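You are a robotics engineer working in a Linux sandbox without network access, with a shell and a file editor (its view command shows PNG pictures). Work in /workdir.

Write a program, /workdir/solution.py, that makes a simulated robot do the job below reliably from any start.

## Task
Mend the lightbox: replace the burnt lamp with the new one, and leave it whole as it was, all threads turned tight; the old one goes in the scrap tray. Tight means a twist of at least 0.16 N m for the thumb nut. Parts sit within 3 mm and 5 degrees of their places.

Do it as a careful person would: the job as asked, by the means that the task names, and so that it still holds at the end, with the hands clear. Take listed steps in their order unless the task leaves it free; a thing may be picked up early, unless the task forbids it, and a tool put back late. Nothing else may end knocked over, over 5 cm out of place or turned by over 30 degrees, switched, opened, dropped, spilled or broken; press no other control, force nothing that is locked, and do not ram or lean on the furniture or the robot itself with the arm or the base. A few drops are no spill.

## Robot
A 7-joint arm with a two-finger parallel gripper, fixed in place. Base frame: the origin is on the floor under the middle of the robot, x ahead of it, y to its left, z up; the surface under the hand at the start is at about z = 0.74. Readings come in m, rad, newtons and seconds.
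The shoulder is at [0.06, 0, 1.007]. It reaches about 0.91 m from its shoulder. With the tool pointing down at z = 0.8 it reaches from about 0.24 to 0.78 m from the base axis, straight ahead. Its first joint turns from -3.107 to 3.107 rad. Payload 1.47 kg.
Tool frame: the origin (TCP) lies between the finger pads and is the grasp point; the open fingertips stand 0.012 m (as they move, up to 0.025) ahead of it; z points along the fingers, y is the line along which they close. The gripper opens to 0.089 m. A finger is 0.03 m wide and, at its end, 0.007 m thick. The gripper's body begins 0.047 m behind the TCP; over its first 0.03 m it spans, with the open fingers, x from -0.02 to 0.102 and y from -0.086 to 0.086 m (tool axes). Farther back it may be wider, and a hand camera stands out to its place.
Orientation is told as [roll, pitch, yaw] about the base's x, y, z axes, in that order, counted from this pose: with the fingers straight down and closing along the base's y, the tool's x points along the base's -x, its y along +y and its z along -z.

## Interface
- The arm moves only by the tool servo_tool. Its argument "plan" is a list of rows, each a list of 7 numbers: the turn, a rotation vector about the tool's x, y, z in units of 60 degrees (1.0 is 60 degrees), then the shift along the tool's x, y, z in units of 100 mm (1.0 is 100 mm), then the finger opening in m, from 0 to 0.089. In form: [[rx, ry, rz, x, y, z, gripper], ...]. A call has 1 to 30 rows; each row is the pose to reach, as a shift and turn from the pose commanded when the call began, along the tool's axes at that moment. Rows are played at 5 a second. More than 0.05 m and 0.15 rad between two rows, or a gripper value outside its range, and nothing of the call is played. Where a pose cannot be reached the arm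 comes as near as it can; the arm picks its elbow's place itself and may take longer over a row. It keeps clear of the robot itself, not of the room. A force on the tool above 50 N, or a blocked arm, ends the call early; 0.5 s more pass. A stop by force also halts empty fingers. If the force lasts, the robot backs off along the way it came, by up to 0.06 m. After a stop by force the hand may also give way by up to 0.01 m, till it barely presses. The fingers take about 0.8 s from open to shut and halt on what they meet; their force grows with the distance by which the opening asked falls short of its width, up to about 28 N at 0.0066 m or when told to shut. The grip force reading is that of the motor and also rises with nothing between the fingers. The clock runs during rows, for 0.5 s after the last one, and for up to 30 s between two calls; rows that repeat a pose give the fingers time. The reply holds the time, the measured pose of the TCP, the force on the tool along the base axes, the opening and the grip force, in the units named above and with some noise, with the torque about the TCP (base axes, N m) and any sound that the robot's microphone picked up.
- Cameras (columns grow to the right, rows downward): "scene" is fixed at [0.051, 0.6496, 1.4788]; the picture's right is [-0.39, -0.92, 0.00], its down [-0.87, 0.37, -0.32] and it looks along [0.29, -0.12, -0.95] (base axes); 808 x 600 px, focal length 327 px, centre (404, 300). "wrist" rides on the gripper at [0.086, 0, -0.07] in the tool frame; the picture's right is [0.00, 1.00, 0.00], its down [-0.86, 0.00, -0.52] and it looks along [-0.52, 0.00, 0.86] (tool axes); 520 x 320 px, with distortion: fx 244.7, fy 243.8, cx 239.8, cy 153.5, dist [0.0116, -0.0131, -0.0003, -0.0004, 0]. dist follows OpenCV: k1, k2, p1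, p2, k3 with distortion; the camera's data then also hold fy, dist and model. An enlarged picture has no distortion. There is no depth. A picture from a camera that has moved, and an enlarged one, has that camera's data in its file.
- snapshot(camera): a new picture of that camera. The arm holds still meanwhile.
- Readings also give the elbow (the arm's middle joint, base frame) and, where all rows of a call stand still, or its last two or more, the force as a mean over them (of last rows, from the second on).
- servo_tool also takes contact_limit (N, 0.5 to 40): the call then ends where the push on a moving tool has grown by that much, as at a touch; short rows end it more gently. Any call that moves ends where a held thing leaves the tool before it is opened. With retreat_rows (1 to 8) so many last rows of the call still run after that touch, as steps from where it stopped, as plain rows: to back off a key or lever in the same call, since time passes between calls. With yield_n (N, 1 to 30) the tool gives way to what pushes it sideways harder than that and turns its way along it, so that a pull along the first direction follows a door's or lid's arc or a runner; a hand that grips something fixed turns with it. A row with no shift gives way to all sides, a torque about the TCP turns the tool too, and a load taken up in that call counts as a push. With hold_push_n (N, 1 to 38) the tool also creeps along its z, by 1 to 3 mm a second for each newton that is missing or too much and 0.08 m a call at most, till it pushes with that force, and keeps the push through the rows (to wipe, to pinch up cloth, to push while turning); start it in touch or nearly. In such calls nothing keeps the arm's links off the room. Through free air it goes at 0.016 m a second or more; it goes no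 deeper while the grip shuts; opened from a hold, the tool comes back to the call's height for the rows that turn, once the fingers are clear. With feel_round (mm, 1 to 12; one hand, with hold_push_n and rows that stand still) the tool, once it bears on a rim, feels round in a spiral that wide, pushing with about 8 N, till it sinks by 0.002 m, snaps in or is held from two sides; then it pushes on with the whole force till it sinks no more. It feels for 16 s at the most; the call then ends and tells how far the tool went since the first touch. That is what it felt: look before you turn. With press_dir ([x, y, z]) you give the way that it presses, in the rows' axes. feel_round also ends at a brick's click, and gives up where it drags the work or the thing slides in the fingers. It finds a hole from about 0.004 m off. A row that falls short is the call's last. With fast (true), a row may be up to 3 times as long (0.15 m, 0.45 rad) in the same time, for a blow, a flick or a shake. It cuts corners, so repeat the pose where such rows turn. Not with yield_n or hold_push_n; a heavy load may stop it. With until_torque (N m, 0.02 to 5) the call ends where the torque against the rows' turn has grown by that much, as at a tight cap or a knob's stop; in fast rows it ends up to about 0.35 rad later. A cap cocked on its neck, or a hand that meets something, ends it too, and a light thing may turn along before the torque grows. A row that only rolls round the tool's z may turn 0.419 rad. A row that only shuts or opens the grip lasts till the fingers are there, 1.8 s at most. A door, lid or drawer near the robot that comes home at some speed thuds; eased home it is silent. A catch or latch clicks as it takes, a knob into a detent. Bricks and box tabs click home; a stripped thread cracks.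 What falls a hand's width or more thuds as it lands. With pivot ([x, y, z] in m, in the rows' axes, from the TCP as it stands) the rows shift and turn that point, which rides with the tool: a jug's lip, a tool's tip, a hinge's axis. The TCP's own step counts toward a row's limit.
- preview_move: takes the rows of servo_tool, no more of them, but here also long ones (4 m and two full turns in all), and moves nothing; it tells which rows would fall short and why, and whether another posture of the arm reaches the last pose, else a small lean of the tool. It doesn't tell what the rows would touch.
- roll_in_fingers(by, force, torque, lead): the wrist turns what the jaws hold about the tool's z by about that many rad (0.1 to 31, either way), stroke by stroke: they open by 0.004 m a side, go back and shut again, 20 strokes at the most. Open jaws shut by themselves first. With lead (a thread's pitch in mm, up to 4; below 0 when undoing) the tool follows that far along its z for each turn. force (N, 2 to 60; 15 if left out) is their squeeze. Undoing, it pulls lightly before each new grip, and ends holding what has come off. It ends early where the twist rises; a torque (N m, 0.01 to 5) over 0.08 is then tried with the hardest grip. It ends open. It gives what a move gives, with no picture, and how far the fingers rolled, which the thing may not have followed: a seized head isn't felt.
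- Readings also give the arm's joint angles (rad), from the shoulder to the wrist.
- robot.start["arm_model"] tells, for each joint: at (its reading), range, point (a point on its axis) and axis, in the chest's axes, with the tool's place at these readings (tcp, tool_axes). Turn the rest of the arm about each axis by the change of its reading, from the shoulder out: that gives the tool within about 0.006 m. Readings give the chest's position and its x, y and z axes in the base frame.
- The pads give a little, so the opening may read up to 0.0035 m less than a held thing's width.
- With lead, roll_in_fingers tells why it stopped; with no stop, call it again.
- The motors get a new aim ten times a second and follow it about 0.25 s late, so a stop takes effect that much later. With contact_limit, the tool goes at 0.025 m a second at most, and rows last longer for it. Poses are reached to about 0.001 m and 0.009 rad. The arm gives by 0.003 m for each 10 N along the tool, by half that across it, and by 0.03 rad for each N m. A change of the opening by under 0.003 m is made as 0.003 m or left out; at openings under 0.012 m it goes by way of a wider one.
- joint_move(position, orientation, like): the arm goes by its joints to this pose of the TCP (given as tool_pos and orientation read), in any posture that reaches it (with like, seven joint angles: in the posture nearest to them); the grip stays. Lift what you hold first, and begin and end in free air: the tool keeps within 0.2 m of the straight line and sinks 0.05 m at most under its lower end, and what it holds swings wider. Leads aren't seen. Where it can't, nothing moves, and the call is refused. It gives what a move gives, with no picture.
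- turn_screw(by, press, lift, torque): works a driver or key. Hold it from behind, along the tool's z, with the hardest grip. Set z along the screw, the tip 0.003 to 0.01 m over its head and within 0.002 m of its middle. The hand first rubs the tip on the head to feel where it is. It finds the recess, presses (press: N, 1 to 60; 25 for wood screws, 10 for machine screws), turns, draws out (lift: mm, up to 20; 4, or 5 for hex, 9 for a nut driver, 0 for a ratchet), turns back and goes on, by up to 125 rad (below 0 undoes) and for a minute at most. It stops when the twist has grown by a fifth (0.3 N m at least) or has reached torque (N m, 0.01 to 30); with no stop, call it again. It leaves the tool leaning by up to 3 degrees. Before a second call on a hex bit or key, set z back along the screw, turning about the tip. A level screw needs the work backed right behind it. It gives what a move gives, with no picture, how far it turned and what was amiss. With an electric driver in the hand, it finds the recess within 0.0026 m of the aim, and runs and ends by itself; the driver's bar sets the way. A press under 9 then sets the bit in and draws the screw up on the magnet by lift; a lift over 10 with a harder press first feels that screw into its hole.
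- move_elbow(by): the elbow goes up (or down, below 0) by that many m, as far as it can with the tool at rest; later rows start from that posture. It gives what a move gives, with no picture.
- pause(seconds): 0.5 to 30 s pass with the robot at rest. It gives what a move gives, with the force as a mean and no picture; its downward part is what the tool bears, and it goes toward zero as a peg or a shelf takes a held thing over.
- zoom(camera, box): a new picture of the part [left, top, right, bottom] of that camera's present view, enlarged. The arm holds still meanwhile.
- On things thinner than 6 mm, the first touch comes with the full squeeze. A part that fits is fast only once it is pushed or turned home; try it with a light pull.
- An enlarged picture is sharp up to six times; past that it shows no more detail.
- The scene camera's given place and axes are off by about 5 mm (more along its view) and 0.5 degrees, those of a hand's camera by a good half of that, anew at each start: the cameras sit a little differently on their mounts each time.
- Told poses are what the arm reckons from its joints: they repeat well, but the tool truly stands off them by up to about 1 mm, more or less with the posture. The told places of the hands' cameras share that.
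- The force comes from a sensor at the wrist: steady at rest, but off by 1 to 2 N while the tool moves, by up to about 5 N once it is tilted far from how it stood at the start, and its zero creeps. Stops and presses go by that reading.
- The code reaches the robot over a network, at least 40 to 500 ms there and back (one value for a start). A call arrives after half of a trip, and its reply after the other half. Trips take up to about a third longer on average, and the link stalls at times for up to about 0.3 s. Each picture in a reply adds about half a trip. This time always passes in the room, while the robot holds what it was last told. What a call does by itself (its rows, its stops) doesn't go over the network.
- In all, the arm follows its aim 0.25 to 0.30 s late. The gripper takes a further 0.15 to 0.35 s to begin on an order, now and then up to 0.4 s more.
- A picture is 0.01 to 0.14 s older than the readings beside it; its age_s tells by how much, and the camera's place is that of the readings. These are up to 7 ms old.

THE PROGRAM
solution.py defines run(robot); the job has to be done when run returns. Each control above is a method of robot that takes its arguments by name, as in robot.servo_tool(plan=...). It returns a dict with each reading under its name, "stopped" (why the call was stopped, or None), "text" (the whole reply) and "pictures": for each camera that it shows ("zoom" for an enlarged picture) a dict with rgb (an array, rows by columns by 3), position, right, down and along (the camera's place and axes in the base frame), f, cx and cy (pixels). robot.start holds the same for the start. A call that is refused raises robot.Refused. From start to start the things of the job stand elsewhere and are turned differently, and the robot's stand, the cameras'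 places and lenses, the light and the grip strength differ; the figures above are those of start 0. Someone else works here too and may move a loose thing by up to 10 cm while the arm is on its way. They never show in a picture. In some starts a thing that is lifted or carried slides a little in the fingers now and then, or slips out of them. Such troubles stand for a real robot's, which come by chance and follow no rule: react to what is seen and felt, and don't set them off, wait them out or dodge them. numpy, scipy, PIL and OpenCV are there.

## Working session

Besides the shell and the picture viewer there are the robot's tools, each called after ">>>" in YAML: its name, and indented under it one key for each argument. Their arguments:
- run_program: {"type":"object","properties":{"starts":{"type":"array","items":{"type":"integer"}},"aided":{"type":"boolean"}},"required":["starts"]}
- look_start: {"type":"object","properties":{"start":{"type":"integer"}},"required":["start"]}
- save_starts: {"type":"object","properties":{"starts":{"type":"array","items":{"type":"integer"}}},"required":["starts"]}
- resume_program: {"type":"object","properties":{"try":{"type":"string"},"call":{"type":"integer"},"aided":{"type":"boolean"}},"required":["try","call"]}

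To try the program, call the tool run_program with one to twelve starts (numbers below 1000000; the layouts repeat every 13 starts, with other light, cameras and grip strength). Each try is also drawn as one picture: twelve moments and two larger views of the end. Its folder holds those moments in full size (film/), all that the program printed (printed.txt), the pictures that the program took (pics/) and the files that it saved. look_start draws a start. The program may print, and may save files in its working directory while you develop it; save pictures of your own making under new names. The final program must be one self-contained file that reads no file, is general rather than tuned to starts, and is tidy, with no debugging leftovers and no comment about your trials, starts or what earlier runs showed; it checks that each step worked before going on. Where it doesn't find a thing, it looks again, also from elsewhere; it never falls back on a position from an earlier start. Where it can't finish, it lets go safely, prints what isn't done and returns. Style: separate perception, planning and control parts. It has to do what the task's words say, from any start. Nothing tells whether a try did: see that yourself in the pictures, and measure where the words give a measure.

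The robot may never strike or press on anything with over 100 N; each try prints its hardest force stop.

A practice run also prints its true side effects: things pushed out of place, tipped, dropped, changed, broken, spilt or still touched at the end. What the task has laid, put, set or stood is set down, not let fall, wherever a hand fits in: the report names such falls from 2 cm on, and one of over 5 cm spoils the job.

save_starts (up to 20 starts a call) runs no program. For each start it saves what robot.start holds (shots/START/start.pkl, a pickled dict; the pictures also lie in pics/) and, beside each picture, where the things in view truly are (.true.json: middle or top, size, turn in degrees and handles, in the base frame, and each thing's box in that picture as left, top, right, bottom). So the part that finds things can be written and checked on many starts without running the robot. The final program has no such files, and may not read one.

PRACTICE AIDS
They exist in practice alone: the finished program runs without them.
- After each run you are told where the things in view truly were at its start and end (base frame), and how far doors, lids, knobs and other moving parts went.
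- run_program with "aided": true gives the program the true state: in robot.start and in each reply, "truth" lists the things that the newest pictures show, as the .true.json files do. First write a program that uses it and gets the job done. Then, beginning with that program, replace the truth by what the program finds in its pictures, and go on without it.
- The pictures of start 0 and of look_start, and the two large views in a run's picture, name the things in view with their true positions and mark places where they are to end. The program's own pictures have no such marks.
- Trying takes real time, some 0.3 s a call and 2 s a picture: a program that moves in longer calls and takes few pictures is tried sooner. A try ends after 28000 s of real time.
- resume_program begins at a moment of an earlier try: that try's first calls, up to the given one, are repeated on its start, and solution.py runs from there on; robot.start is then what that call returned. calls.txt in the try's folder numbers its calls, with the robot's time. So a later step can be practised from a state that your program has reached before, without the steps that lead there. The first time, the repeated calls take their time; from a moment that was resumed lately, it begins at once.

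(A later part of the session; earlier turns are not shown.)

```bash
cd /workdir; cat src/d_planning.py src/e_control.py
```

```text
# ---------------------------------------------------------------------------------------------
# Planning: reach, clearance, paths, view points, grasps and free places
# ---------------------------------------------------------------------------------------------

ARM_LENGTH, WRIST_OFFSET, HAND_LENGTH = 0.6488, 0.076, 0.247
NEAREST, FARTHEST = 0.30, 0.685     # from the shoulder's axis, for fine work with the hand upright
ROLL_LIMIT = 2.4
CARD_SLOPE = 2.0                    # the standing cards lean back: rise over run
LOW_PASS, HIGH_PASS = 0.035, 0.070  # heights for passing over the small things and over the lightbox


def straight(start, goal, step, turn_step=0.12):
    """Evenly spaced poses on the straight way to the goal, without the start."""
    shift, turn = goal[:3, 3] - start[:3, 3], turn_of(inverse(start) @ goal)
    count = max(1, int(np.ceil(max(norm(shift) / step, norm(turn) / turn_step) - 1e-6)))
    return [pose(shift * k / count) @ start @ pose(turn=turn * k / count) for k in range(1, count + 1)]


def blend(start, goal, part):
    """The level pose that lies this part of the way to the goal."""
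    x, y, z = start[:3, 3] + part * (goal[:3, 3] - start[:3, 3])
    return flat(x, y, z, yaw_of(start) + part * wrap(yaw_of(goal) - yaw_of(start)))


def cheapest(options, surcharge):
    """The best (cost, option) once surcharges are added; the options come cheapest first."""
    best = np.inf, None
    for cost, option in options:
        if cost >= best[0]:
            break
        best = min(best, (cost + surcharge(option), option), key=cost_of)
    return best


def cost_of(option):
    return option[0]


class Planner:
    """Chooses poses and paths from what the world holds; it moves nothing.

    The hand's roll is its heading against the line from the shoulder: at 0 its camera is on the far side.
    """

    def __init__(self, world, shoulder):
        self.world, self.shoulder = world, shoulder

    def bearing(self, points):
        return np.arctan2(points[..., 1] - self.shoulder[1], points[..., 0] - self.shoulder[0])

    def radius(self, points):
        return norm(points[..., :2] - self.shoulder[:2], axis=-1)

    def point(self, bearing, radius, z):
        return np.array([*(self.shoulder[:2] + radius * np.array([np.cos(bearing), np.sin(bearing)])), z])

    def outward(self, position, angle):
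        """The lean that points the fingers away from the shoulder by this angle."""
        bearing = self.bearing(position)
        return angle * np.array([np.sin(bearing), -np.cos(bearing), 0])

    def hand(self, position, roll, lean=(0, 0, 0)):
        return pose(position, lean) @ flat(yaw=self.bearing(position) + roll) @ FINGERS_DOWN

    def roll_and_lean(self, tool):
        axis = np.cross(-UP, tool[:3, 2])
        lean = axis / (norm(axis) + 1e-12) * np.arcsin(min(1.0, norm(axis)))
        return wrap(yaw_of(pose(turn=-lean) @ tool) - self.bearing(tool[:3, 3])), lean

    def spare_reach(self, tool):
        wrist = tool[:3, 3] - HAND_LENGTH * tool[:3, 2]
        way = self.shoulder - wrist
        along = way @ tool[:3, 2]
        outer = ARM_LENGTH - np.hypot(along, norm(way - along * tool[:3, 2]) - WRIST_OFFSET)
        return min(outer, self.radius(wrist) - 0.22)

    def card_clearance(self, points):
        table = self.world.table
        if table is None:
            return 1.0
        height = points[:, 2] - self.world.level
        return np.where(height > 0.28, 1.0, table.at(table.tall, points) + height / CARD_SLOPE).min()

    def strain(self, tool, gap, spare=0.012):
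        """By how much the hand at this pose overreaches, rolls too far or comes too near a card."""
        points = [HAND_BODY, finger_points(gap)[::5]]
        if self.world.held:
            points.append(carried(self.world.grasp, self.world.held.footprint()))
        return (max(0, spare - self.spare_reach(tool))
                + 0.1 * max(0, abs(self.roll_and_lean(tool)[0]) - ROLL_LIMIT)
                + max(0, 0.005 - self.card_clearance(carried(tool, np.vstack(points)))))

    def crowding(self, tool, gap, but):
        """By how much the hand at this pose comes too near the things round it."""
        points = carried(tool, np.vstack([HAND_BODY, finger_points(gap)]))
        worst = 0.0
        for thing in self.world.lying(but):
            local = carried(inverse(thing.place), points)[:, None]
            low, high = thing.shape.blocks[:, 0], thing.shape.blocks[:, 1]
            worst = max(worst, 0.002 - np.maximum(low - local, local - high).max(2).min())
        return worst

    def lift_needed(self, tool, gap):
        """How much higher the hand and its load have to be to pass over what lies at this pose."""
        world = self.world
        points = [finger_points(gap), HAND_BODY]
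        if world.held:
            points.append(carried(world.grasp, world.held.footprint()))
        points = carried(tool, np.vstack(points))
        near_box = True if world.box.place is None else world.box.distance(points) < 0.05
        return max(0.0, (world.level + np.where(near_box, HIGH_PASS, LOW_PASS) - points[:, 2]).max())

    def route(self, start, goal, gap, roll=None):
        """Poses that lead up from the start, over the things and round the cards, and down to the goal."""
        (start_roll, start_lean), (goal_roll, goal_lean) = self.roll_and_lean(start), self.roll_and_lean(goal)
        if roll is not None:
            start_roll = roll + wrap(start_roll - roll)
        shift = goal[:3, 3] - start[:3, 3]
        if norm(shift[:2]) < 0.004 and norm(turn_of(inverse(start) @ goal)) < 0.03:
            return straight(start, goal, 0.02)
        count = int(max(norm(shift) / 0.03, abs(goal_roll - start_roll) / 0.12, norm(goal_lean - start_lean) / 0.1))
        ways = []
        for bulge in (0, 0.04, 0.08, 0.12, -0.08):
            way = []
            for part in np.linspace(0, 1, count + 3):
                position = start[:3, 3] + part * shift
                inward = self.radius(position) - bulge * min(1, 3 * part, 3 - 3 * part)
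                way.append(self.hand(self.point(self.bearing(position), inward, position[2]),
                                     start_roll + part * (goal_roll - start_roll),
                                     start_lean + part * (goal_lean - start_lean)))
            lifts = [self.lift_needed(tool, gap) for tool in way]
            way = [raised(tool, max(lifts[max(0, k - 1):k + 2])) for k, tool in enumerate(way)]
            ways.append((sum(self.strain(tool, gap, 0.005) for tool in way) + 0.02 * abs(bulge), way))
            if ways[-1][0] == 0:
                break
        way = min(ways, key=lambda each: each[0])[1]
        corners = [start, way[0], *way, way[-1], goal]
        return [tool for here, there in zip(corners, corners[1:]) for tool in straight(here, there, 0.03, 0.14)]

    def vantage(self, field, spots, heading, height, gap, turns=(0, 0.6, -0.6, 1.2, -1.2, 1.8, -1.8)):
        """The pose, near this heading and height, from which the hand's camera sees the spots best."""
        middle = spots.mean(0)
        leans = (0,) if self.world.held else (0, 0.3, 0.6)
        options = []
        for turn, ahead, aside, angle in itertools.product(turns, np.arange(-0.16, 0.13, 0.02),
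                                                           (0, 0.045, -0.045, 0.09, -0.09), leans):
            position = carried(flat(*middle[:2], self.world.level + height, heading + turn), [ahead, aside, 0])
            tool = pose(position, self.outward(position, angle)) @ flat(yaw=heading + turn) @ FINGERS_DOWN
            local = carried(inverse(tool), spots)
            unseen = 1 - field.shows(field.project(local)).mean()
            distance = norm(local - field.camera[:3, 3], axis=1).mean()
            options.append((unseen + distance + 0.1 * abs(turn) + 0.15 * angle, tool))
        return cheapest(sorted(options, key=cost_of), lambda tool: 200 * self.strain(tool, gap))[1]

    @staticmethod
    def grip_pose(thing, heading, shift, pitch=0.0, tip=0.0, grip=None):
        """The tool's pose in the thing's frame when it holds the thing with this lean."""
        depth = tip_depth(thing.size[1])
        turned = flat(yaw=heading) @ pose(turn=(tip, 0, 0)) @ pose(turn=(0, -pitch, 0)) @ FINGERS_DOWN
        pinch = carried(turned, [-min(0.010, 0.025 * pitch), 0, depth - 0.005])
        half = thing.size[1] / 2 + (0.016 if tip else 0)
        lowest = carried(turned, lattice(0.015, half, depth, 2, 2))[:, 2].min()
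        return flat(shift - pinch[0], -pinch[1], (thing.grip if grip is None else grip) - lowest) @ turned

    def opening_for(self, thing, tool, extra=0.0):
        """The widest useful opening that fits between the thing's neighbours, and its crowding."""
        options = [(self.crowding(tool, thing.size[1] + extra + play, thing), -play) for play in (0.016, 0.010, 0.006)]
        crowding, play = min(options)
        return thing.size[1] + extra - play, crowding

    def upright_grasp(self, thing, goal=None, grip=None):
        """The best tool pose and opening for taking the thing from above, or None.

        With a goal, the hand has to be able to bring the thing there too.
        """
        if thing.round:
            square_on = self.bearing(thing.place[:3, 3]) - yaw_of(thing.place)
            holds = [(square_on + roll, 0.0, 0.0) for roll in np.arange(-4, 5) * 0.4]
        else:
            holds = [(heading, np.cos(heading) * (thing.shift + more), more)
                     for heading in (0, np.pi) for more in (0, 0.02, 0.04)]
        options = []
        for heading, shift, more in holds:
            hold = self.grip_pose(thing, heading, shift, grip=grip)
            tool = thing.place @ hold
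            opening, crowding = self.opening_for(thing, tool)
            strain = self.strain(tool, opening, 0.02)
            rolls = [self.roll_and_lean(tool)[0]]
            if goal is not None:
                strain += self.strain(goal @ hold, opening, 0.02)
                rolls.append(self.roll_and_lean(goal @ hold)[0])
            if strain < 0.005:
                options.append((300 * (strain + crowding) + 20 * more + 0.3 * max(map(abs, rolls)), tool, opening))
        return min(options, key=lambda option: option[0])[1:] if options else None

    def leaning_grasp(self, thing, grip):
        """The tool pose, opening and resulting grasp for a thing that an upright hand cannot take.

        A narrow, light thing may also be taken askew or from the side: the closing jaws square it up.
        """
        narrow = thing.size[1] < 0.02
        ends = thing.size[0] / 2 - (0.017 if narrow else 0.09)
        headings = ([self.bearing(thing.place[:3, 3]) - yaw_of(thing.place) + turn for turn in (0, 0.4, -0.4)]
                    if thing.round else (0, np.pi))
        options = []
        for heading, shift, pitch, skew, tip in itertools.product(
                headings, (0,) if thing.round else np.linspace(-ends, ends, 5), np.arange(0, 0.95, 0.15),
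                np.arange(-3, 4) * 0.17 if narrow else (0,), (0, 0.17, -0.17, 0.34, -0.34) if narrow else (0,)):
            tool = thing.place @ self.grip_pose(thing, heading + skew, shift, pitch, tip, grip)
            cost = 0.5 * pitch + 1.5 * abs(skew) + 3 * abs(tip) + 3 * abs(shift)
            options.append((cost + 300 * max(0, 0.012 - self.spare_reach(tool)), tool, skew,
                            self.grip_pose(thing, heading, shift, pitch, 0, grip)))
        best, best_cost = None, np.inf
        for cost, tool, skew, hold in sorted(options, key=lambda option: option[0]):
            if cost < best_cost:
                opening, crowding = self.opening_for(thing, tool, 0.038 * abs(skew))
                cost += 300 * (crowding + self.strain(tool, opening))
            if cost < best_cost:
                best, best_cost = (tool, opening, inverse(hold)), cost
        return best if best_cost < 8 else None

    def slide_grasp(self, handle, goal):
        """The tool pose, opening and grasp for sliding the lightbox, held by `handle`, to the goal."""
        options = []
        for heading, shift, pitch in itertools.product((0, np.pi), np.arange(-3, 4) * 0.018, (0, 0.2, 0.4, 0.6)):
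            hold = self.grip_pose(handle, heading, shift, pitch)
            tool, opening = handle.place @ hold, handle.size[1] + 0.014
            trouble = (self.strain(tool, opening) + self.strain(goal @ hold, opening)
                       + sum(self.crowding(place @ hold, opening, self.world.box) for place in (handle.place, goal)))
            cost = 300 * trouble + 10 * abs(shift) + 3 * pitch + 0.1 * abs(self.roll_and_lean(tool)[0])
            options.append((cost, tool, opening, inverse(hold)))
        return min(options, key=lambda option: option[0])[1:]

    def room(self, but):
        """The map of the distance to the nearest thing or to the end of the bare table."""
        table = self.world.table
        return np.min([table.bare] + [thing.distance(table.points) for thing in self.world.lying(but)], 0)

    def layings(self, thing, room, near, reach, yaws):
        """Ways to lay the thing round `near`: their positions, their yaws and the room round each."""
        middles = square(flat(*near[:2, 3], self.world.level), reach, 0.01).reshape(-1, 3)
        rooms = [self.world.table.at(room, middles[:, None] + carried(flat(yaw=yaw), thing.footprint())).min(1)
                 for yaw in yaws]
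        return np.tile(middles, (len(yaws), 1)), np.repeat(yaws, len(middles)), np.concatenate(rooms)

    def free_place(self, thing, hold, spoken_for=()):
        """A free place near the lightbox for the thing, or None; `hold` is the tool's pose in its frame."""
        table, near = self.world.table, self.world.box.place
        room = np.min([self.room(thing)] + [other.distance(table.points) for other in spoken_for], 0)
        heading = yaw_of(hold)
        yaws = [self.bearing(near[:3, 3]) - heading] if thing.round else np.arange(0, 2 * np.pi, np.pi / 18)
        middles, yaws, rooms = self.layings(thing, room, near, 0.45, yaws)
        radius, roll = self.radius(middles), abs(wrap(yaws + heading - self.bearing(middles)))
        costs = (40 * np.maximum(0.04 - rooms, 0) + 300 * np.maximum(0.018 - rooms, 0)
                 + norm(middles[:, :2] - near[:2, 3], axis=1) + 0.05 * roll + 3 * np.maximum(roll - 1.7, 0)
                 + 3 * np.maximum(radius - 0.58, 0) + 100 * np.maximum(radius - FARTHEST + 0.025, 0)
                 + 100 * np.maximum(NEAREST + 0.03 - radius, 0)
                 + 10 * np.maximum(0.16 - table.at(table.tall, middles), 0))
        places = ((costs[k], flat(*middles[k], yaws[k])) for k in costs.argsort()[:3000] if rooms[k] > 0.005)
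        return cheapest(places, lambda place: 200 * self.strain(place @ hold, thing.size[1]))[1]

    def awkwardness(self, middles, yaws):
        """How badly the lightbox would stand here for turning its nuts with the hand upright."""
        table = self.world.table
        along = STUD_X * np.stack([np.cos(yaws), np.sin(yaws), 0 * yaws], -1)
        studs = np.stack([middles + along, middles - along])
        radius = self.radius(studs)
        return (np.maximum(radius - FARTHEST, 0) + np.maximum(NEAREST - radius, 0)
                + np.maximum(0.09 - table.at(table.tall, studs), 0)).max(0)

    def box_is_workable(self):
        place = self.world.box.place
        return self.awkwardness(place[:3, 3], yaw_of(place)) < 0.005

    def box_place(self, near, workable):
        """The place nearest to `near` that the lightbox can be slid to; if asked, one good for working."""
        box, table = self.world.box, self.world.table
        room = self.room(box)
        turns = np.arange(-10, 11) * 0.08
        middles, yaws, rooms = self.layings(box, room, near, 0.25, yaw_of(near) + turns)
        cost = norm(middles[:, :2] - near[:2, 3], axis=1) + 0.15 * abs(yaws - yaw_of(near))
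        if workable:
            cost += 30 * self.awkwardness(middles, yaws) + 4 * np.maximum(0.03 - rooms, 0)
        least = min(0.01, *(table.at(room, carried(place, box.footprint())).min() for place in (box.place, near)))
        least = max(least, -0.02) - 0.003
        for best in (index for index in cost.argsort() if rooms[index] > least):
            goal = flat(*middles[best], yaws[best])
            swept = [carried(blend(box.place, goal, part), box.footprint()) for part in np.linspace(0.1, 1, 10)]
            if table.at(room, np.vstack(swept)).min() > least:
                return goal
        return box.place


# ---------------------------------------------------------------------------------------------
# Control: the arm, its touch and its grip
# ---------------------------------------------------------------------------------------------

class Mishap(Exception):
    """A step went wrong in a way that a new look and a new try may mend."""


class NotDone(Exception):
    """A step cannot be done."""


STROKE = 3.0    # the turn of a nut for each grip


class Arm:
    """Moves the tool through absolute poses; `aim` is the pose that the arm was last told to hold."""

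    def __init__(self, robot):
        self.robot = robot
        self.reading = robot.start
        self.aim = self.tool
        self.opening = WIDE_OPEN if self.reading['finger_force'] < 3 and self.gap > 0.085 else self.gap
        self.loaded = False

    @property
    def tool(self):
        return tool_pose(self.reading)

    @property
    def gap(self):
        return self.reading['finger_gap']

    @property
    def roll(self):
        return -self.reading['joint angles'][6]

    @property
    def load(self):
        """The mean force and the torque on the tool in the last still rows."""
        return np.array(self.reading.get('mean force', self.reading['ft_force'])), np.array(self.reading['moment'])

    def play(self, poses, openings=None, **options):
        """Plays the poses as rows. True if all were reached, False if the arm was stopped."""
        rows = list(zip(poses, [self.opening] * len(poses) if openings is None else openings))
        while rows:
            steps = [inverse(self.aim) @ tool for tool, _ in rows[:30]]
            steps = list(itertools.takewhile(lambda step: norm(turn_of(step)) < 3.1, steps))
            sent, rows = rows[:len(steps)], rows[len(steps):]
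            self.reading = self.robot.servo_tool(
                plan=[[*map(float, turn_of(step) / (np.pi / 3)), *map(float, step[:3, 3] / 0.1), float(opening)]
                      for step, (_, opening) in zip(steps, sent)], **options)
            self.aim, self.opening = sent[-1]
            short = 'out of reach' in self.reading['text']
            if short or self.reading['stopped']:
                self.aim = self.tool
            if self.loaded and self.opening == 0 and self.gap < 0.008:
                self.loaded = False
                raise Mishap('it slipped out of the fingers')
            if short:
                raise Mishap('a pose was out of reach')
            if self.reading['stopped']:
                return False
        return True

    def follow(self, poses, opening=None):
        """Goes along a free way and comes to rest; the opening changes at its end."""
        openings = [self.opening] * len(poses) + [self.opening if opening is None else opening] * 2
        if not self.play(poses + poses[-1:] * 2, openings):
            raise Mishap(f'the arm was stopped: {self.reading["stopped"]}')

    def move(self, goal, step=0.02):
        self.follow(straight(self.aim, goal, step))

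    def rest(self):
        self.follow([self.aim])

    def square_up(self, goal):
        """Frees the wrist's last joint by a small swing where it has stuck short of the goal."""
        for swing in (0.04, -0.04, 0.08):
            if abs(turn_of(inverse(self.tool) @ goal)[2]) < 0.004:
                break
            self.follow([goal @ flat(yaw=swing)] * 2 + [goal])

    def feel_to(self, goal, limit=3.0, step=0.003):
        """Goes straight toward the goal until it touches something; gives how far short it stopped."""
        if self.play(straight(self.aim, goal, step), contact_limit=limit):
            return 0.0
        return norm(self.tool[:3, 3] - goal[:3, 3])

    def set_opening(self, opening):
        self.loaded = False
        self.play([self.aim] * 2, [opening] * 2)

    def shut_on(self, width):
        """Shuts the fingers; True if they then hold something of this width."""
        self.set_opening(0.0)
        self.loaded = -0.004 < self.gap - width < 0.003
        return self.loaded

    def ease_elbow(self):
        """Brings the elbow back up when it has swung to the side."""
        if abs(self.reading['joint angles'][2]) > 0.45:
            self.reading = self.robot.move_elbow(by=0.3)
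            self.aim = self.tool

    def stroke(self, way, rise, opening, **options):
        """Opens, turns back, grips and gives the nut between the fingers one stroke.

        `way` is 1 for undoing and -1 for doing up. The hand stands where the stroke is to end,
        `rise` short of its height there. False if the stroke was stopped.
        """
        end = self.aim
        back = [end @ flat(yaw=way * STROKE * k / 8) for k in range(9)]
        self.loaded = False
        self.play(back + back[-1:], [opening] * 9 + [0.0])
        return self.play([raised(tool, rise * k / 8) for k, tool in enumerate(back[::-1])], **options)

    def twist(self, by, torque):
        """Turns the nut with the hardest grip; True if the twist rose to the torque. It ends open."""
        self.loaded = False
        self.reading = self.robot.roll_in_fingers(by=by, force=40, torque=torque,
                                                  lead=float(np.sign(by)) * THREAD_PITCH * 1000)
        self.aim, self.opening = self.tool, min(self.gap, WIDE_OPEN)
        return 'rose to the torque' in (self.reading['stopped'] or '')

    def pull(self, distance):
        """Pulls the held thing up a little and lets it back; gives the force that this took."""
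        start = self.aim
        self.rest()
        slack = self.load[0][2]
        self.follow([raised(start, distance)] * 2)
        taut = self.load[0][2]
        self.follow([start])
        return slack - taut
```

```bash
cd /workdir; cat src/f_job.py
```

```text
# ---------------------------------------------------------------------------------------------
# The job
# ---------------------------------------------------------------------------------------------

LOOK_HEIGHT = 0.125
TIGHT = 0.24
NUDGES = [(0, 0), (0, 0), (1, 0), (-1, 0), (0, 1), (0, -1), (1, 1), (-1, -1), (1, -1), (-1, 1)]


class Job:
    def __init__(self, robot):
        self.robot = robot
        self.world, self.eyes, self.arm = World(), Eyes(robot), Arm(robot)
        shoulder = np.add(robot.start['chest position'], robot.start['arm_model']['point'][1])
        self.plan = Planner(self.world, shoulder)
        self.home = None
        self.box_was_slid = False

    # Getting about

    def go(self, goal, opening=None):
        arm = self.arm
        arm.follow(self.plan.route(arm.aim, goal, arm.gap, arm.roll), opening)
        if not self.world.held:
            arm.ease_elbow()

    def look_from(self, tool):
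        self.go(tool, None if self.world.held else WIDE_OPEN)
        if not self.world.held and self.arm.gap < WIDE_OPEN - 0.003:
            self.arm.rest()
        return self.look()

    def look(self):
        """A view from where the hand is. The grasp on a held part is measured anew in it."""
        world = self.world
        view = self.eyes.hand(self.arm.tool, self.arm.gap)
        if world.held:
            match, place = find_in_hand(view, world.held, view.tool @ world.grasp)
            if match > FAIR_MATCH:
                world.grasp = inverse(view.tool) @ place
            view.cover(view.tool @ world.grasp, world.held.shape.blocks)
        return view

    def easy_heading(self, thing):
        """The heading along the thing that rolls the wrist least."""
        bearing = self.plan.bearing(thing.place[:3, 3])
        return bearing if thing.round else bearing + wrap(2 * (yaw_of(thing.place) - bearing)) / 2

    # Finding things

    def sweep(self, bearing, lean=0.68):
        """Views of the table from high above, round this bearing."""
        bearings = bearing + np.array([-0.6, -0.2, 0.2, 0.6])
        if self.plan.bearing(self.arm.aim[:3, 3]) > bearing:
            bearings = bearings[::-1]
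        views = []
        for each in bearings:
            position = self.plan.point(each, 0.55, self.world.level + 0.31)
            self.go(self.plan.hand(position, 0, self.plan.outward(position, lean)), 0.02)
            views.append(self.eyes.hand(self.arm.tool, self.arm.gap))
        return views

    def survey(self):
        """Finds the lightbox, the tray and the new lamp, and maps the table."""
        world, plan = self.world, self.plan
        match, place = find_far([self.eyes.scene()], world.box, flat(z=world.level), 1.0)
        bearing = plan.bearing((place if match > FAIR_MATCH else self.arm.aim)[:3, 3])
        views = []
        for turn, lean in ((0, 0.68), (0, 0.9), (0.9, 0.68), (-0.9, 0.68), (0, 0.4)):
            views += self.sweep(bearing + turn, lean)
            around = flat(*plan.point(bearing + turn, 0.6, world.level))
            for thing in (world.box, world.tray, world.lamp):
                if thing.place is None:
                    match, place = find_far(views, thing, around, 0.6)
                    if match > GOOD_MATCH:
                        world.set_place(thing, levelled(place, world.level))
                if thing is world.box and thing.place is not None:
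                    self.take_grey(views)
            if len(world.lying()) == 3:
                world.table = Table(views, world.level, world.lying())
                return
        missing = [thing.name for thing in (world.box, world.tray, world.lamp) if thing.place is None]
        raise NotDone('not found: ' + ', '.join(missing))

    def take_grey(self, views):
        greys = [grey for view in views if (grey := grey_round(view, self.world.box.place)) is not None]
        if greys:
            self.eyes.grey = np.median(greys, 0)
            for view in views:
                view.grey = self.eyes.grey

    def feel_table(self):
        """Measures the table's height by a light touch on a free spot."""
        world, arm = self.world, self.arm
        spot = self.free_place(world.nuts[0], self.plan.grip_pose(world.nuts[0], 0, 0))
        touching = spot @ flat(z=tip_depth(0.02)) @ FINGERS_DOWN
        self.go(raised(touching, 0.02), 0.02)
        short = arm.feel_to(raised(touching, -0.02), 2.5, 0.0015)
        level = arm.tool[2, 3] - tip_depth(0.02)
        arm.move(raised(arm.aim, 0.02))
        if short and abs(level - world.level) < 0.016:
            world.level = level
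        for thing in world.lying():
            world.set_place(thing, at_height(thing.place, world.level))

    def calibrate(self):
        """Measures how the hand's camera sits, from views of the lightbox at different headings."""
        world, box = self.world, self.world.box
        spots = carried(box.place, box.footprint(0.005, NUT_SEAT))
        bearing = self.plan.bearing(box.place[:3, 3])
        views, sightings = [], []
        for roll, height in ((-2.2, 0.18), (-0.8, 0.10), (0.8, 0.18), (2.2, 0.10)):
            field = self.eyes.field(WIDE_OPEN, world)
            view = self.look_from(self.plan.vantage(field, spots, bearing + roll, height, WIDE_OPEN, (0,)))
            match, place = find_near(view, box, 0.02, np.arange(-3, 4) * 0.003, UNSURE_HEIGHT)
            if match > FAIR_MATCH:
                views.append(view)
                sightings.append(place)
        result = calibrate(views, sightings, box.shape, world.level) if len(views) >= 3 else None
        if result is None:
            self.locate(box, spreads=UNSURE_HEIGHT)
            raise Mishap('the views of the lightbox disagree')
        self.eyes.correct(result[0])
        world.set_place(box, result[1])
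        self.home = box.place

    def locate(self, thing, heading=None, focus=None, spreads=ON_TABLE):
        """Looks at a thing from close by and notes its place; looks farther afield if it is gone."""
        world = self.world
        misses = 0
        for _ in range(8):
            spots = carried(thing.place, thing.footprint(0.004 + 0.03 * misses, thing.size[2] / 2)
                            if focus is None or misses else focus)
            facing = (self.easy_heading(thing) if heading is None else heading) + (0, 0, 1.2, -1.2)[misses % 4]
            height = (LOOK_HEIGHT if not world.held else 0.10) + 0.04 * misses
            gap = self.arm.gap if world.held else WIDE_OPEN
            view = self.look_from(self.plan.vantage(self.eyes.field(gap, world), spots, facing, height, gap))
            match, place = self.recognise(view, thing, spreads)
            if match < FAIR_MATCH:
                misses += 1
                if misses == 4:
                    break
                continue
            steady = apart(place, thing.place) < 0.012 and abs(wrap(yaw_of(place) - yaw_of(thing.place))) < 0.1
            world.set_place(thing, levelled(place, world.level))
            if steady and not misses:
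                return view
            misses = 0
        raise Mishap(f'the {thing.name} is not to be seen')

    def recognise(self, view, thing, spreads):
        if thing.round:
            for other in self.world.lying(thing):
                view.cover(other.place, other.shape.blocks)
        near = find_near(view, thing, 0.012, spreads=spreads)
        if near[0] > GOOD_MATCH:
            return near
        return max(near, find_near(view, thing, 0.15, spreads=spreads), key=lambda match: match[0])

    def free_place(self, thing, hold):
        """A free place for the thing that, if possible, leaves room for the long parts still to come off."""
        world, spoken_for = self.world, []
        for other in (world.face, world.frame):
            if other.seated:
                other = copy.copy(other)
                other.place = self.plan.free_place(other, self.plan.grip_pose(other, 0, other.shift), spoken_for)
                if other.place is not None:
                    spoken_for.append(other)
        for others in (spoken_for, []):
            place = self.plan.free_place(thing, hold, others)
            if place is not None:
                return place
        raise NotDone(f'there is no free place for the {thing.name}')

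    # Taking and laying down

    def reach_down(self, thing, tool, opening):
        """Brings the open fingers down round a thing and shuts them on it."""
        arm = self.arm
        above = raised(tool, thing.size[2] + 0.008)
        self.go(above, opening)
        if arm.feel_to(tool) > 0.003 and arm.feel_to(tool, 5.0, 0.002) > 0.003:
            arm.move(above)
            raise Mishap(f'the fingers met something beside the {thing.name}')
        if not arm.shut_on(thing.size[1]):
            arm.set_opening(opening)
            arm.move(above)
            raise Mishap(f'the fingers did not get the {thing.name}')

    def take(self, part, tool, opening, grasp=None):
        """Grips a part and lifts it clear."""
        self.reach_down(part, tool, opening)
        self.lift(part, inverse(tool) @ part.place if grasp is None else grasp)

    def lift(self, part, grasp):
        world, arm = self.world, self.arm
        world.held, world.grasp = part, grasp
        rise = 0.008 + (part.entry if part.seated else 0.004)
        world.set_seated(part, False)
        arm.move(raised(arm.aim, rise), 0.006)

    def let_go(self, place):
        """Opens the fingers a little round the held part, which now lies at this place, and draws back."""
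        world, arm = self.world, self.arm
        part, world.held = world.held, None
        part.place = place
        arm.set_opening(part.size[1] + 0.007)
        arm.move(raised(arm.aim, part.size[2] + 0.008), 0.01)

    def set_down(self, place):
        """Sets the held part down at this place; a light press levels it if it has pivoted in the fingers."""
        world, arm = self.world, self.arm
        self.go(raised(place @ inverse(world.grasp), 0.015))
        self.look()
        tool = place @ inverse(world.grasp)
        if norm(tool - raised(arm.aim, -0.015)) > 0.01:
            arm.move(raised(tool, 0.015))
        short = arm.feel_to(raised(tool, -0.008), 4.0, 0.0015)
        if not short or arm.tool[2, 3] - tool[2, 3] > 0.008:
            arm.move(raised(tool, 0.03))
            world.held.place = place
            world.table.rule_out(world.held)
            raise Mishap(f'the {world.held.name} found no level footing')
        self.let_go(place)

    def park(self):
        """Lays the held part on a free place of the table."""
        self.set_down(self.free_place(self.world.held, inverse(self.world.grasp)))

    def fetch(self, part, goal):
        """Takes a loose part so that it can be brought to the goal, laying it nearer first if need be."""
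        for _ in range(3):
            self.locate(part)
            if part is not self.world.face and goal is not None and not part.round:
                options = [self.plan.upright_grasp(part, goal @ flat(yaw=turn)) for turn in (0, np.pi)]
                grasp = min((each for each in options if each), default=None,
                            key=lambda each: abs(self.plan.roll_and_lean(each[0])[0]))
            else:
                grasp = self.plan.upright_grasp(part, goal)
            if grasp:
                return self.take(part, *grasp)
            grasp = self.plan.leaning_grasp(part, 0.002)
            if grasp is None:
                raise NotDone(f'the {part.name} is out of reach')
            self.take(part, *grasp)
            self.look()
            self.park()
        raise Mishap(f'the {part.name} could not be brought within reach')

    # The lightbox

    def slide_box(self, near, workable):
        """Slides the lightbox over the table, holding it by its uppermost wide part."""
        world, arm, box = self.world, self.arm, self.world.box
        goal = self.plan.box_place(near, workable)
        handle = Thing(box.name, box.shape, (0.240, 0.048, FACE_SEAT), LAMP_SEAT + 0.003)
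        for cover in (world.face, world.frame):
            if cover.seated:
                handle.size[1:], handle.grip = (cover.size[1], cover.seat[2, 3] + cover.size[2]), cover.seat[2, 3]
        handle.place = box.place
        tool, opening, grasp = self.plan.slide_grasp(handle, goal)
        self.reach_down(handle, tool, opening)
        self.box_was_slid = True
        way = [raised(blend(box.place, goal, part) @ inverse(grasp), 0.002)
               for part in np.linspace(0, 1, 4 + int(apart(box.place, goal) / 0.008
                                                     + abs(wrap(yaw_of(goal) - yaw_of(box.place))) / 0.04))]
        try:
            arm.follow(way + [goal @ inverse(grasp)])
        finally:
            world.set_place(box, levelled(arm.tool @ grasp, world.level))
        arm.set_opening(opening)
        arm.move(raised(arm.aim, 0.03), 0.01)

    def ready_box(self, heading=None):
        """Finds the lightbox and, where the hand cannot work on it as it stands, slides it nearer."""
        self.locate(self.world.box, heading)
        for _ in range(2):
            if not self.plan.box_is_workable():
                self.slide_box(self.world.box.place, workable=True)
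                self.locate(self.world.box, heading)

    def put_box_back(self):
        box = self.world.box
        for _ in range(2):
            self.locate(box)
            if self.box_was_slid and (apart(box.place, self.home) > 0.008
                                      or abs(wrap(yaw_of(box.place) - yaw_of(self.home))) > 0.06):
                self.slide_box(self.home, workable=False)
            else:
                return

    def over_nut(self, nut, roll, rise=0.0):
        return self.plan.hand(nut.place[:3, 3] + (nut.grip + tip_depth(nut.size[1]) + rise) * UP, roll)

    def unscrew(self, nut):
        """Turns a nut off its stud and lifts it."""
        arm, opening = self.arm, nut.size[1] + 0.011
        self.ready_box()
        self.reach_down(nut, self.over_nut(nut, 0.0), opening)
        arm.twist(-0.8, 0.6)
        self.go_round_nut(nut, STROKE / 2, opening)
        start = arm.aim[2, 3]
        lead = THREAD_PITCH * STROKE / (2 * np.pi)
        for count in range(1, 25):
            arm.stroke(1, min(lead, start + THREAD_LENGTH + 0.0005 - arm.aim[2, 3]), opening)
            if count * lead > 0.9 * THREAD_LENGTH and arm.pull(0.002) < 1.0:
                break
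        else:
            raise Mishap('the nut did not come off')
        if not arm.shut_on(nut.size[1]):
            raise Mishap('the fingers lost the nut')
        self.lift(nut, flat(z=arm.tool[2, 3] - nut.place[2, 3] - THREAD_LENGTH) @ FINGERS_DOWN)

    def go_round_nut(self, nut, roll, opening):
        """Opens the fingers and rolls the hand round the nut between them."""
        arm = self.arm
        arm.set_opening(opening)
        goal = self.over_nut(nut, roll, arm.aim[2, 3] - self.over_nut(nut, 0)[2, 3])
        start = arm.roll + wrap(self.plan.roll_and_lean(arm.aim)[0] - arm.roll)
        rolls = np.linspace(start, roll, 2 + int(abs(roll - start) / 0.12))
        arm.follow([self.plan.hand(goal[:3, 3], each) for each in rolls])

    def remove(self, part):
        """Takes a part off the lightbox, or picks it up again where it has fallen, and lays it aside."""
        world = self.world
        if part.seated and part.round:
            self.unscrew(part)
        elif part.seated:
            self.ready_box()
            grasp = self.plan.upright_grasp(part)
            if grasp is None:
                raise Mishap(f'the {part.name} is out of reach')
            self.take(part, *grasp)
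        elif world.held is not part:
            self.fetch(part, None)
        if part is world.burnt:
            self.scrap()
        else:
            self.park()

    def scrap(self):
        """Lays the held lamp in the tray."""
        world, tray = self.world, self.world.tray
        self.locate(tray)
        turn = self.easy_heading(tray) - yaw_of(tray.place) - yaw_of(inverse(world.grasp))
        self.set_down(tray.place @ flat(z=TRAY_FLOOR, yaw=np.pi * round(turn / np.pi)))

    def seat_of(self, part):
        """Where the held part is to sit, turned the way that suits the wrist if it has no right way round."""
        world = self.world
        seat = world.box.place @ part.seat
        if part is world.face:
            return seat
        turns = np.arange(-np.pi, np.pi, 0.1) if part.round else (0, np.pi)
        return min((seat @ flat(yaw=turn) for turn in turns),
                   key=lambda place: abs(self.plan.roll_and_lean(place @ inverse(world.grasp))[0]))

    def insert(self, part):
        """Lowers the held part onto its pins or studs, searching round a little if it lands on them."""
        world, arm = self.world, self.arm
        rest = THREAD_LENGTH if part.round else 0.0
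        for count, nudge in enumerate(NUDGES):
            if count in (0, 1, 6):
                heading = yaw_of(self.seat_of(part) @ inverse(world.grasp))
                focus = lattice(0.03, 0.03, NUT_SEAT, 3, 3) + [part.seat[0, 3], 0, 0] if part.round else None
                self.locate(world.box, heading, focus)
                if not self.plan.box_is_workable():
                    raise Mishap('the lightbox has been moved out of easy reach')
            seat = self.seat_of(part)
            tool = seat @ flat(*(0.0016 * np.array(nudge)), rest) @ inverse(world.grasp)
            above = raised(tool, part.entry - rest + 0.004)
            self.go(above)
            arm.square_up(above)
            if self.slide_on(tool, part.entry - rest):
                return seat
            arm.move(above, 0.004)
        raise Mishap(f'the {part.name} does not go on')

    def slide_on(self, tool, depth):
        """Feels whether the held part goes on; if so, brings it down to rest at about this tool pose."""
        arm = self.arm
        force, torque = arm.load
        if arm.feel_to(raised(tool, depth - 0.004), 2.5, 0.0015):
            return False
        arm.rest()
        if arm.load[0][2] - force[2] > 1.5 or norm(arm.load[1] - torque) > 0.12:
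            return False
        if depth > 0.008:
            arm.feel_to(raised(tool, 0.003), 5.0, 0.003)
        touched = arm.feel_to(raised(tool, -0.004), 3.0, 0.0015)
        return touched and arm.tool[2, 3] - tool[2, 3] < min(0.005, depth / 2)

    def install(self, part):
        """Puts a part in its place on the lightbox and checks that it sits there."""
        world = self.world
        if part.seated or world.held:
            self.remove(part)
        if not self.plan.box_is_workable():
            self.ready_box()
        self.fetch(part, None if part.round else world.box.place @ part.seat)
        part.place = self.insert(part)
        world.set_seated(part, True)
        if part.round:
            world.held = None
            self.screw_on(part)
        else:
            self.let_go(part.place)
        self.check_seat(part)

    def screw_on(self, nut):
        """Runs the nut between the fingers down its thread and tightens it."""
        arm, opening = self.arm, nut.size[1] + 0.011
        self.go_round_nut(nut, -STROKE / 2, opening)
        lead = THREAD_PITCH * STROKE / (2 * np.pi)
        for _ in range(int(THREAD_LENGTH / lead) + 2):
            if not arm.stroke(-1, -lead, opening, until_torque=0.35):
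                break
        self.tighten(nut)

    def tighten(self, nut):
        arm, opening = self.arm, nut.size[1] + 0.011
        for _ in range(5):
            self.go_round_nut(nut, 1.2, opening)
            if arm.twist(3.0, TIGHT):
                break
        else:
            raise Mishap('the nut does not get tight')
        arm.set_opening(opening)
        arm.move(raised(arm.aim, 0.02), 0.01)

    def check_seat(self, part):
        view = self.locate(self.world.box)
        match, place = best_match([view], part.shape, [part.place], (0.002, 0.002, 0.003, 0.02, 0.02, 0.01))
        offset = inverse(part.place) @ place
        if match < FAIR_MATCH or norm(offset[:3, 3]) > 0.003:
            raise Mishap(f'the {part.name} does not sit right')

    # The whole

    def attempt(self, step, *arguments):
        """Runs a step, and runs it again after a mishap."""
        for tries_left in range(5, -1, -1):
            try:
                return step(*arguments)
            except (Mishap, self.robot.Refused) as mishap:
                print(f'Mishap: {mishap}')
                self.note_loss()
                if not tries_left:
                    raise NotDone(str(mishap)) from mishap

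    def note_loss(self):
        """After a mishap, notes a part that has left the fingers as lying under them."""
        world, arm = self.world, self.arm
        if world.held and not arm.loaded:
            world.held.place = levelled(arm.tool @ world.grasp, world.level)
            world.held = None

    def steps(self):
        world = self.world
        first, second = world.nuts
        return [('find the things', self.survey), ('feel the table', self.feel_table),
                ('measure the lightbox', self.calibrate),
                ('take off the first nut', self.remove, first), ('take off the second nut', self.remove, second),
                ('take off the frame', self.remove, world.frame), ('take off the face', self.remove, world.face),
                ('lay the burnt lamp in the tray', self.remove, world.burnt),
                ('put in the new lamp', self.install, world.lamp), ('put on the face', self.install, world.face),
                ('put on the frame', self.install, world.frame),
                ('tighten the first nut', self.install, first), ('tighten the second nut', self.install, second),
                ('put the lightbox back', self.put_box_back)]

    def withdraw(self):
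        """Lays down what the hand still holds and takes the hand away."""
        world, arm = self.world, self.arm
        if world.held:
            self.attempt(self.park)
        if arm.opening == 0:
            arm.set_opening(min(WIDE_OPEN, arm.gap + 0.01))
        position = arm.aim[:3, 3]
        self.go(self.plan.hand(self.plan.point(self.plan.bearing(position), 0.45, world.level + 0.26), 0), WIDE_OPEN)

    def run(self):
        steps = self.steps()
        try:
            while steps:
                self.attempt(*steps[0][1:])
                steps.pop(0)
            print('The lightbox is mended.')
        except NotDone as trouble:
            print(f'Not done ({trouble}): ' + '; '.join(step[0] for step in steps))
        try:
            self.withdraw()
        except (Mishap, NotDone, self.robot.Refused) as trouble:
            print(f'The hand could not be taken clear: {trouble}')


def run(robot):
    Job(robot).run()
```

```bash
cd /workdir; cat dev/dbg.py; cat dev/lg.py; cat dev/core.py; cat dev/v1.py; cat dev/ed.py; ls runs/018_start3
```

```text
# ---- development harness (not part of the final program) ----
import pickle, time, traceback
np.set_printoptions(precision=4, suppress=True, linewidth=200)
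LOG = open('log.txt', 'w')
REC = []
def log(*a): LOG.write(' '.join(map(str, a)) + '\n'); LOG.flush()
def show(P): return '(%.4f %.4f %.4f y%.2f t%.2f)' % (*P[:3, 3], np.degrees(yaw_of(P)), np.degrees(tilt_of(P)))
class Spy:
    def __init__(s, robot): s._r = robot; s.start = robot.start; s.Refused = robot.Refused; s.n = 0; s.truth = None; s.t = 0
    def __getattr__(s, name):
        def call(**kw):
            s.n += 1
            r = getattr(s._r, name)(**kw)
            if name in ('snapshot', 'zoom'):
                s.truth = r.get('truth'); log('#%d snap' % s.n)
                if s.truth: log('    T', '; '.join('%s %.3f %.3f %.3f %d %d' % (t['name'][:6], *t['centre'], t['yaw'], t['tilt']) for t in s.truth if 'centre' in t and not any(k in t['name'] for k in ('mailer', 'leaf'))))
            elif 'tool_pos' in r:
                s.t = r['t']
                extra = [x for x in r['text'].split('\n') if x.split(':')[0] not in ('t','tool_pos','orientation','ft_force','moment','finger_gap','finger_force','joint angles','elbow','chest position','chest axes',"joints allow a turn about the tool's z of",'mean force')]
                o = {k: v for k, v in kw.items() if k != 'plan'}
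                log('#%d' % s.n, name[:5], len(kw.get('plan', [])), o or '', 't', r['t'], r['tool_pos'], r['orientation'], 'F', r.get('mean force', r['ft_force']), 'M', r['moment'], 'g', r['finger_gap'], r['finger_force'], 'q3,7', r['joint angles'][2], r['joint angles'][6], extra or '')
            return r
        return call
def trace(cls, name, after=None):
    f = getattr(cls, name)
    def g(self, *a, **k):
        log('>', name, [x.name if isinstance(x, Thing) else show(x) if isinstance(x, np.ndarray) and x.shape == (4, 4) else '' for x in a])
        try: r = f(self, *a, **k)
        except Mishap as e: log('!!', name, e); raise
        if after: after(self, r, *a)
        return r
    setattr(cls, name, g)
def spy_fn(name):
    f = globals()[name]
    def g(*a, **k):
        t0 = time.time(); r = f(*a, **k)
        log('   =', name, a[1].name, a[2] if name == 'find_near' else '', round(float(r[0]), 2), show(r[1]), '%.1fs' % (time.time() - t0),
            ('d ' + str(np.round(1e3 * np.r_[(inverse(a[2]) @ r[1])[:3, 3], turn_of(inverse(a[2]) @ r[1])], 1))) if name == 'find_in_hand' else '')
        if name != 'find_far':
            v = copy.copy(a[0]); v.rgb = np.uint8(v.rgb); v.open = v.open.copy()
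            REC.append(dict(fn=name, n=SPY.n, view=v.__dict__, thing=a[1].name, shape=a[1].shape.__dict__, size=a[1].size, prior=a[1].place, args=a[2:], result=r))
        return r
    globals()[name] = g
for n in ('find_near', 'find_far', 'find_in_hand'): spy_fn(n)
for n in 'survey feel_table locate reach_down lift let_go set_down park fetch slide_box unscrew remove insert slide_on install screw_on tighten check_seat put_box_back withdraw'.split():
    if hasattr(Job, n): trace(Job, n)
trace(Job, 'calibrate', lambda s, r: log('   calib', np.round(1e3 * np.r_[s.eyes.correction[:3, 3], turn_of(s.eyes.correction)], 1), show(s.world.box.place), 'level', s.world.level))
trace(Arm, 'square_up', lambda s, r, goal: log('   settled', np.round(1e3 * np.r_[(inverse(goal) @ s.tool)[:3, 3], turn_of(inverse(goal) @ s.tool)], 1)))
_bm = best_match
def best_match(views, shape, guesses, spreads, **o):
    r = _bm(views, shape, guesses, spreads, **o)
    if spreads not in (ON_TABLE, UNSURE_HEIGHT): log('   = ' + {HELD_FAST: 'fast', SLID_IN_HAND: 'slid'}.get(spreads, 'check'), round(float(r[0]), 2), np.round(1e3 * np.r_[(inverse(guesses[0]) @ r[1])[:3, 3], turn_of(inverse(guesses[0]) @ r[1])], 1))
    return r
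trace(Job, 'look', lambda s, v: log('   aimerr', np.round(1e3 * np.r_[(inverse(s.arm.aim) @ v.tool)[:3, 3], turn_of(inverse(s.arm.aim) @ v.tool)], 1)))
def run(robot):
    global SPY
    SPY = Spy(robot); job = Job(SPY); t0 = time.time()
    global print
    _p = print; seen = []
    def print(*a):
        log('PRINT', *a)
        if a not in seen: seen.append(a); _p(*a)
    try: job.run()
    except Exception: print(traceback.format_exc()[-900:])
    print('calls', SPY.n, 'sim', SPY.t, 'real', round(time.time() - t0))
    pickle.dump(dict(rec=REC, table=job.world.table and {k: np.float16(v) for k, v in job.world.table.__dict__.items() if k != 'points'}, corr=job.eyes.correction, mount=job.eyes.mount, grey=job.eyes.grey), open('rec.pkl', 'wb'))
"""lg.py RUN FROM TO [v]: compact log between call numbers; v also lists moves."""
import sys,re,glob
d=glob.glob('/workdir/runs/%s'%sys.argv[1].replace('_','_start'))[0]; a,b=int(sys.argv[2]),int(sys.argv[3]); v=len(sys.argv)>4
n=0; last={}
for l in open(d+'/log.txt'):
    l=l.rstrip(); m=re.match(r'#(\d+)',l)
    if m: n=int(m[1])
    if l.startswith('    T '):
        items=[x.strip() for x in l[6:].split(';')]; cur=set(items)
        new=[x for x in items if x not in last]; last.update({x:1 for x in items})
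        if a<=n<=b and new: print(n,'T','; '.join(new).replace(' 0.',' .'))
        continue
    if not a<=n<=b or 'aimerr' in l or l.startswith('> look') or l.startswith('> square') or 'snap' in l or l.startswith('PRINT'): continue
    if m:
        if v:
            k=re.match(r'#\d+ (\w+) (\d+) (\{.*\})? ?t \S+ (\[.*?\]) (\[.*?\]) F (\[.*?\]) M (\[.*?\]) g (\S+) \S+ q3,7 \S+ (\S+) ?(.*)',l)
            print(n,k[1][0]+k[2],re.sub(r"[{}' ]|contact_limi|until_",'',k[3] or ''),k[4].replace(' ','').replace('0.','.'),'F'+k[6].replace(' ',''),'M'+k[7].replace(' ','').replace('0.','.'),k[8],re.sub(r': the force on.*','',k[10])[:90])
        continue
    l=re.sub(r'\s+',' ',l).replace("'","").replace(', ]',']').replace(' 0.',' .').replace('(0.','(.')
    if l.startswith(' = find_in_hand'): continue
    print(n,re.sub(r' \S+s ?$','',l))
import sys,pickle,glob,json,os
for f in sorted(glob.glob('/workdir/src/[a-z]_*.py')): exec(compile(open(f).read(),f,'exec'),globals())
np.set_printoptions(precision=4,suppress=True,linewidth=170)
from PIL import Image
def loadpic(f):
    p=json.load(open(f[:-4]+'.json')); p={k:(np.array(v) if isinstance(v,list) else v) for k,v in p.items()}; p['rgb']=np.array(Image.open(f).convert('RGB')); return p
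def overlay(view,items,k=2):
    im=cv2.resize(np.uint8(view.rgb*(0.6+0.4*view.open[...,None])+np.array([0,50,0])*(1-view.open[...,None])),None,fx=k,fy=k,interpolation=cv2.INTER_CUBIC)
    for shape,place in items:
        pts,n,px,st,_=match_edges(view,shape,place,1.5)
        u=view.project(carried(place,pts))
        for a,b,s in zip(u,px,st):
            good=s>0.4 and norm(a-b)<1
            cv2.circle(im,tuple(int(round(x*16)) for x in ((a+0.5)*k-0.5)),16,(0,255,0) if good else (255,0,255),-1,cv2.LINE_AA,4)
    return im
def sheet(ims,cols,out='/tmp/m.png'):
    h=max(i.shape[0] for i in ims);w=max(i.shape[1] for i in ims)
    W=np.zeros((h*((len(ims)+cols-1)//cols),w*cols,3),np.uint8)
    for n,i in enumerate(ims): W[(n//cols)*h:(n//cols)*h+i.shape[0],(n%cols)*w:(n%cols)*w+i.shape[1]]=i
    Image.fromarray(W).save(out)
def tpose(t,z=None): return flat(t['centre'][0],t['centre'][1],t['foot_top_z'][0] if z is None else z,np.radians(t['yaw']))
def loadrec(d):
    R=pickle.load(open(d+'/rec.pkl','rb'))
    for r in R['rec']:
        v=View.__new__(View); v.__dict__.update(r['view']); v.rgb=np.float32(v.rgb); r['view']=v
        s=Shape(); s.__dict__.update(r['shape']); r['shape']=s
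    return R
import re,ast
def readings(d):
    out={}
    for l in open(d+'/log.txt'):
        m=re.match(r'#(\d+) (servo|move_|roll_).* t [\d.]+ (\[.*?\]) (\[.*?\])',l)
        if m: out[int(m[1])]=tool_pose(dict(tool_pos=ast.literal_eval(m[3]),orientation=ast.literal_eval(m[4])))
    return out
exec(open('/workdir/dev/core.py').read())
R=loadrec(sys.argv[1]); ns=[int(a) for a in sys.argv[3:]]
ims=[]
for r in R['rec']:
    if r['n'] in ns and r['fn']==('find_in_hand' if sys.argv[2]=='h' else 'find_near'):
        v=r['view']
        if sys.argv[2]=='h':
            ims.append(overlay(v,[(r['shape'],r['args'][0])],1.5))
        ims.append(overlay(v,[(r['shape'],r['result'][1])],1.5))
sheet(ims,2)
import sys
def sub(f,old,new):
    p='/workdir/src/'+f; s=open(p).read()
    assert s.count(old)==1,(f,s.count(old),old[:60])
    open(p,'w').write(s.replace(old,new))
def between(f,a,b,new):
    p='/workdir/src/'+f; s=open(p).read()
    assert s.count(a)==1,(f,s.count(a),a); i=s.index(a); j=s.index(b,i+len(a))
    open(p,'w').write(s[:i]+new+s[j:])
A,B,C,D,E_,F='a_basics.py b_models.py c_perception.py d_planning.py e_control.py f_job.py'.split()
calls.txt
film
film.png
log.txt
pics
printed.txt
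rec.pkl
solution.py
```

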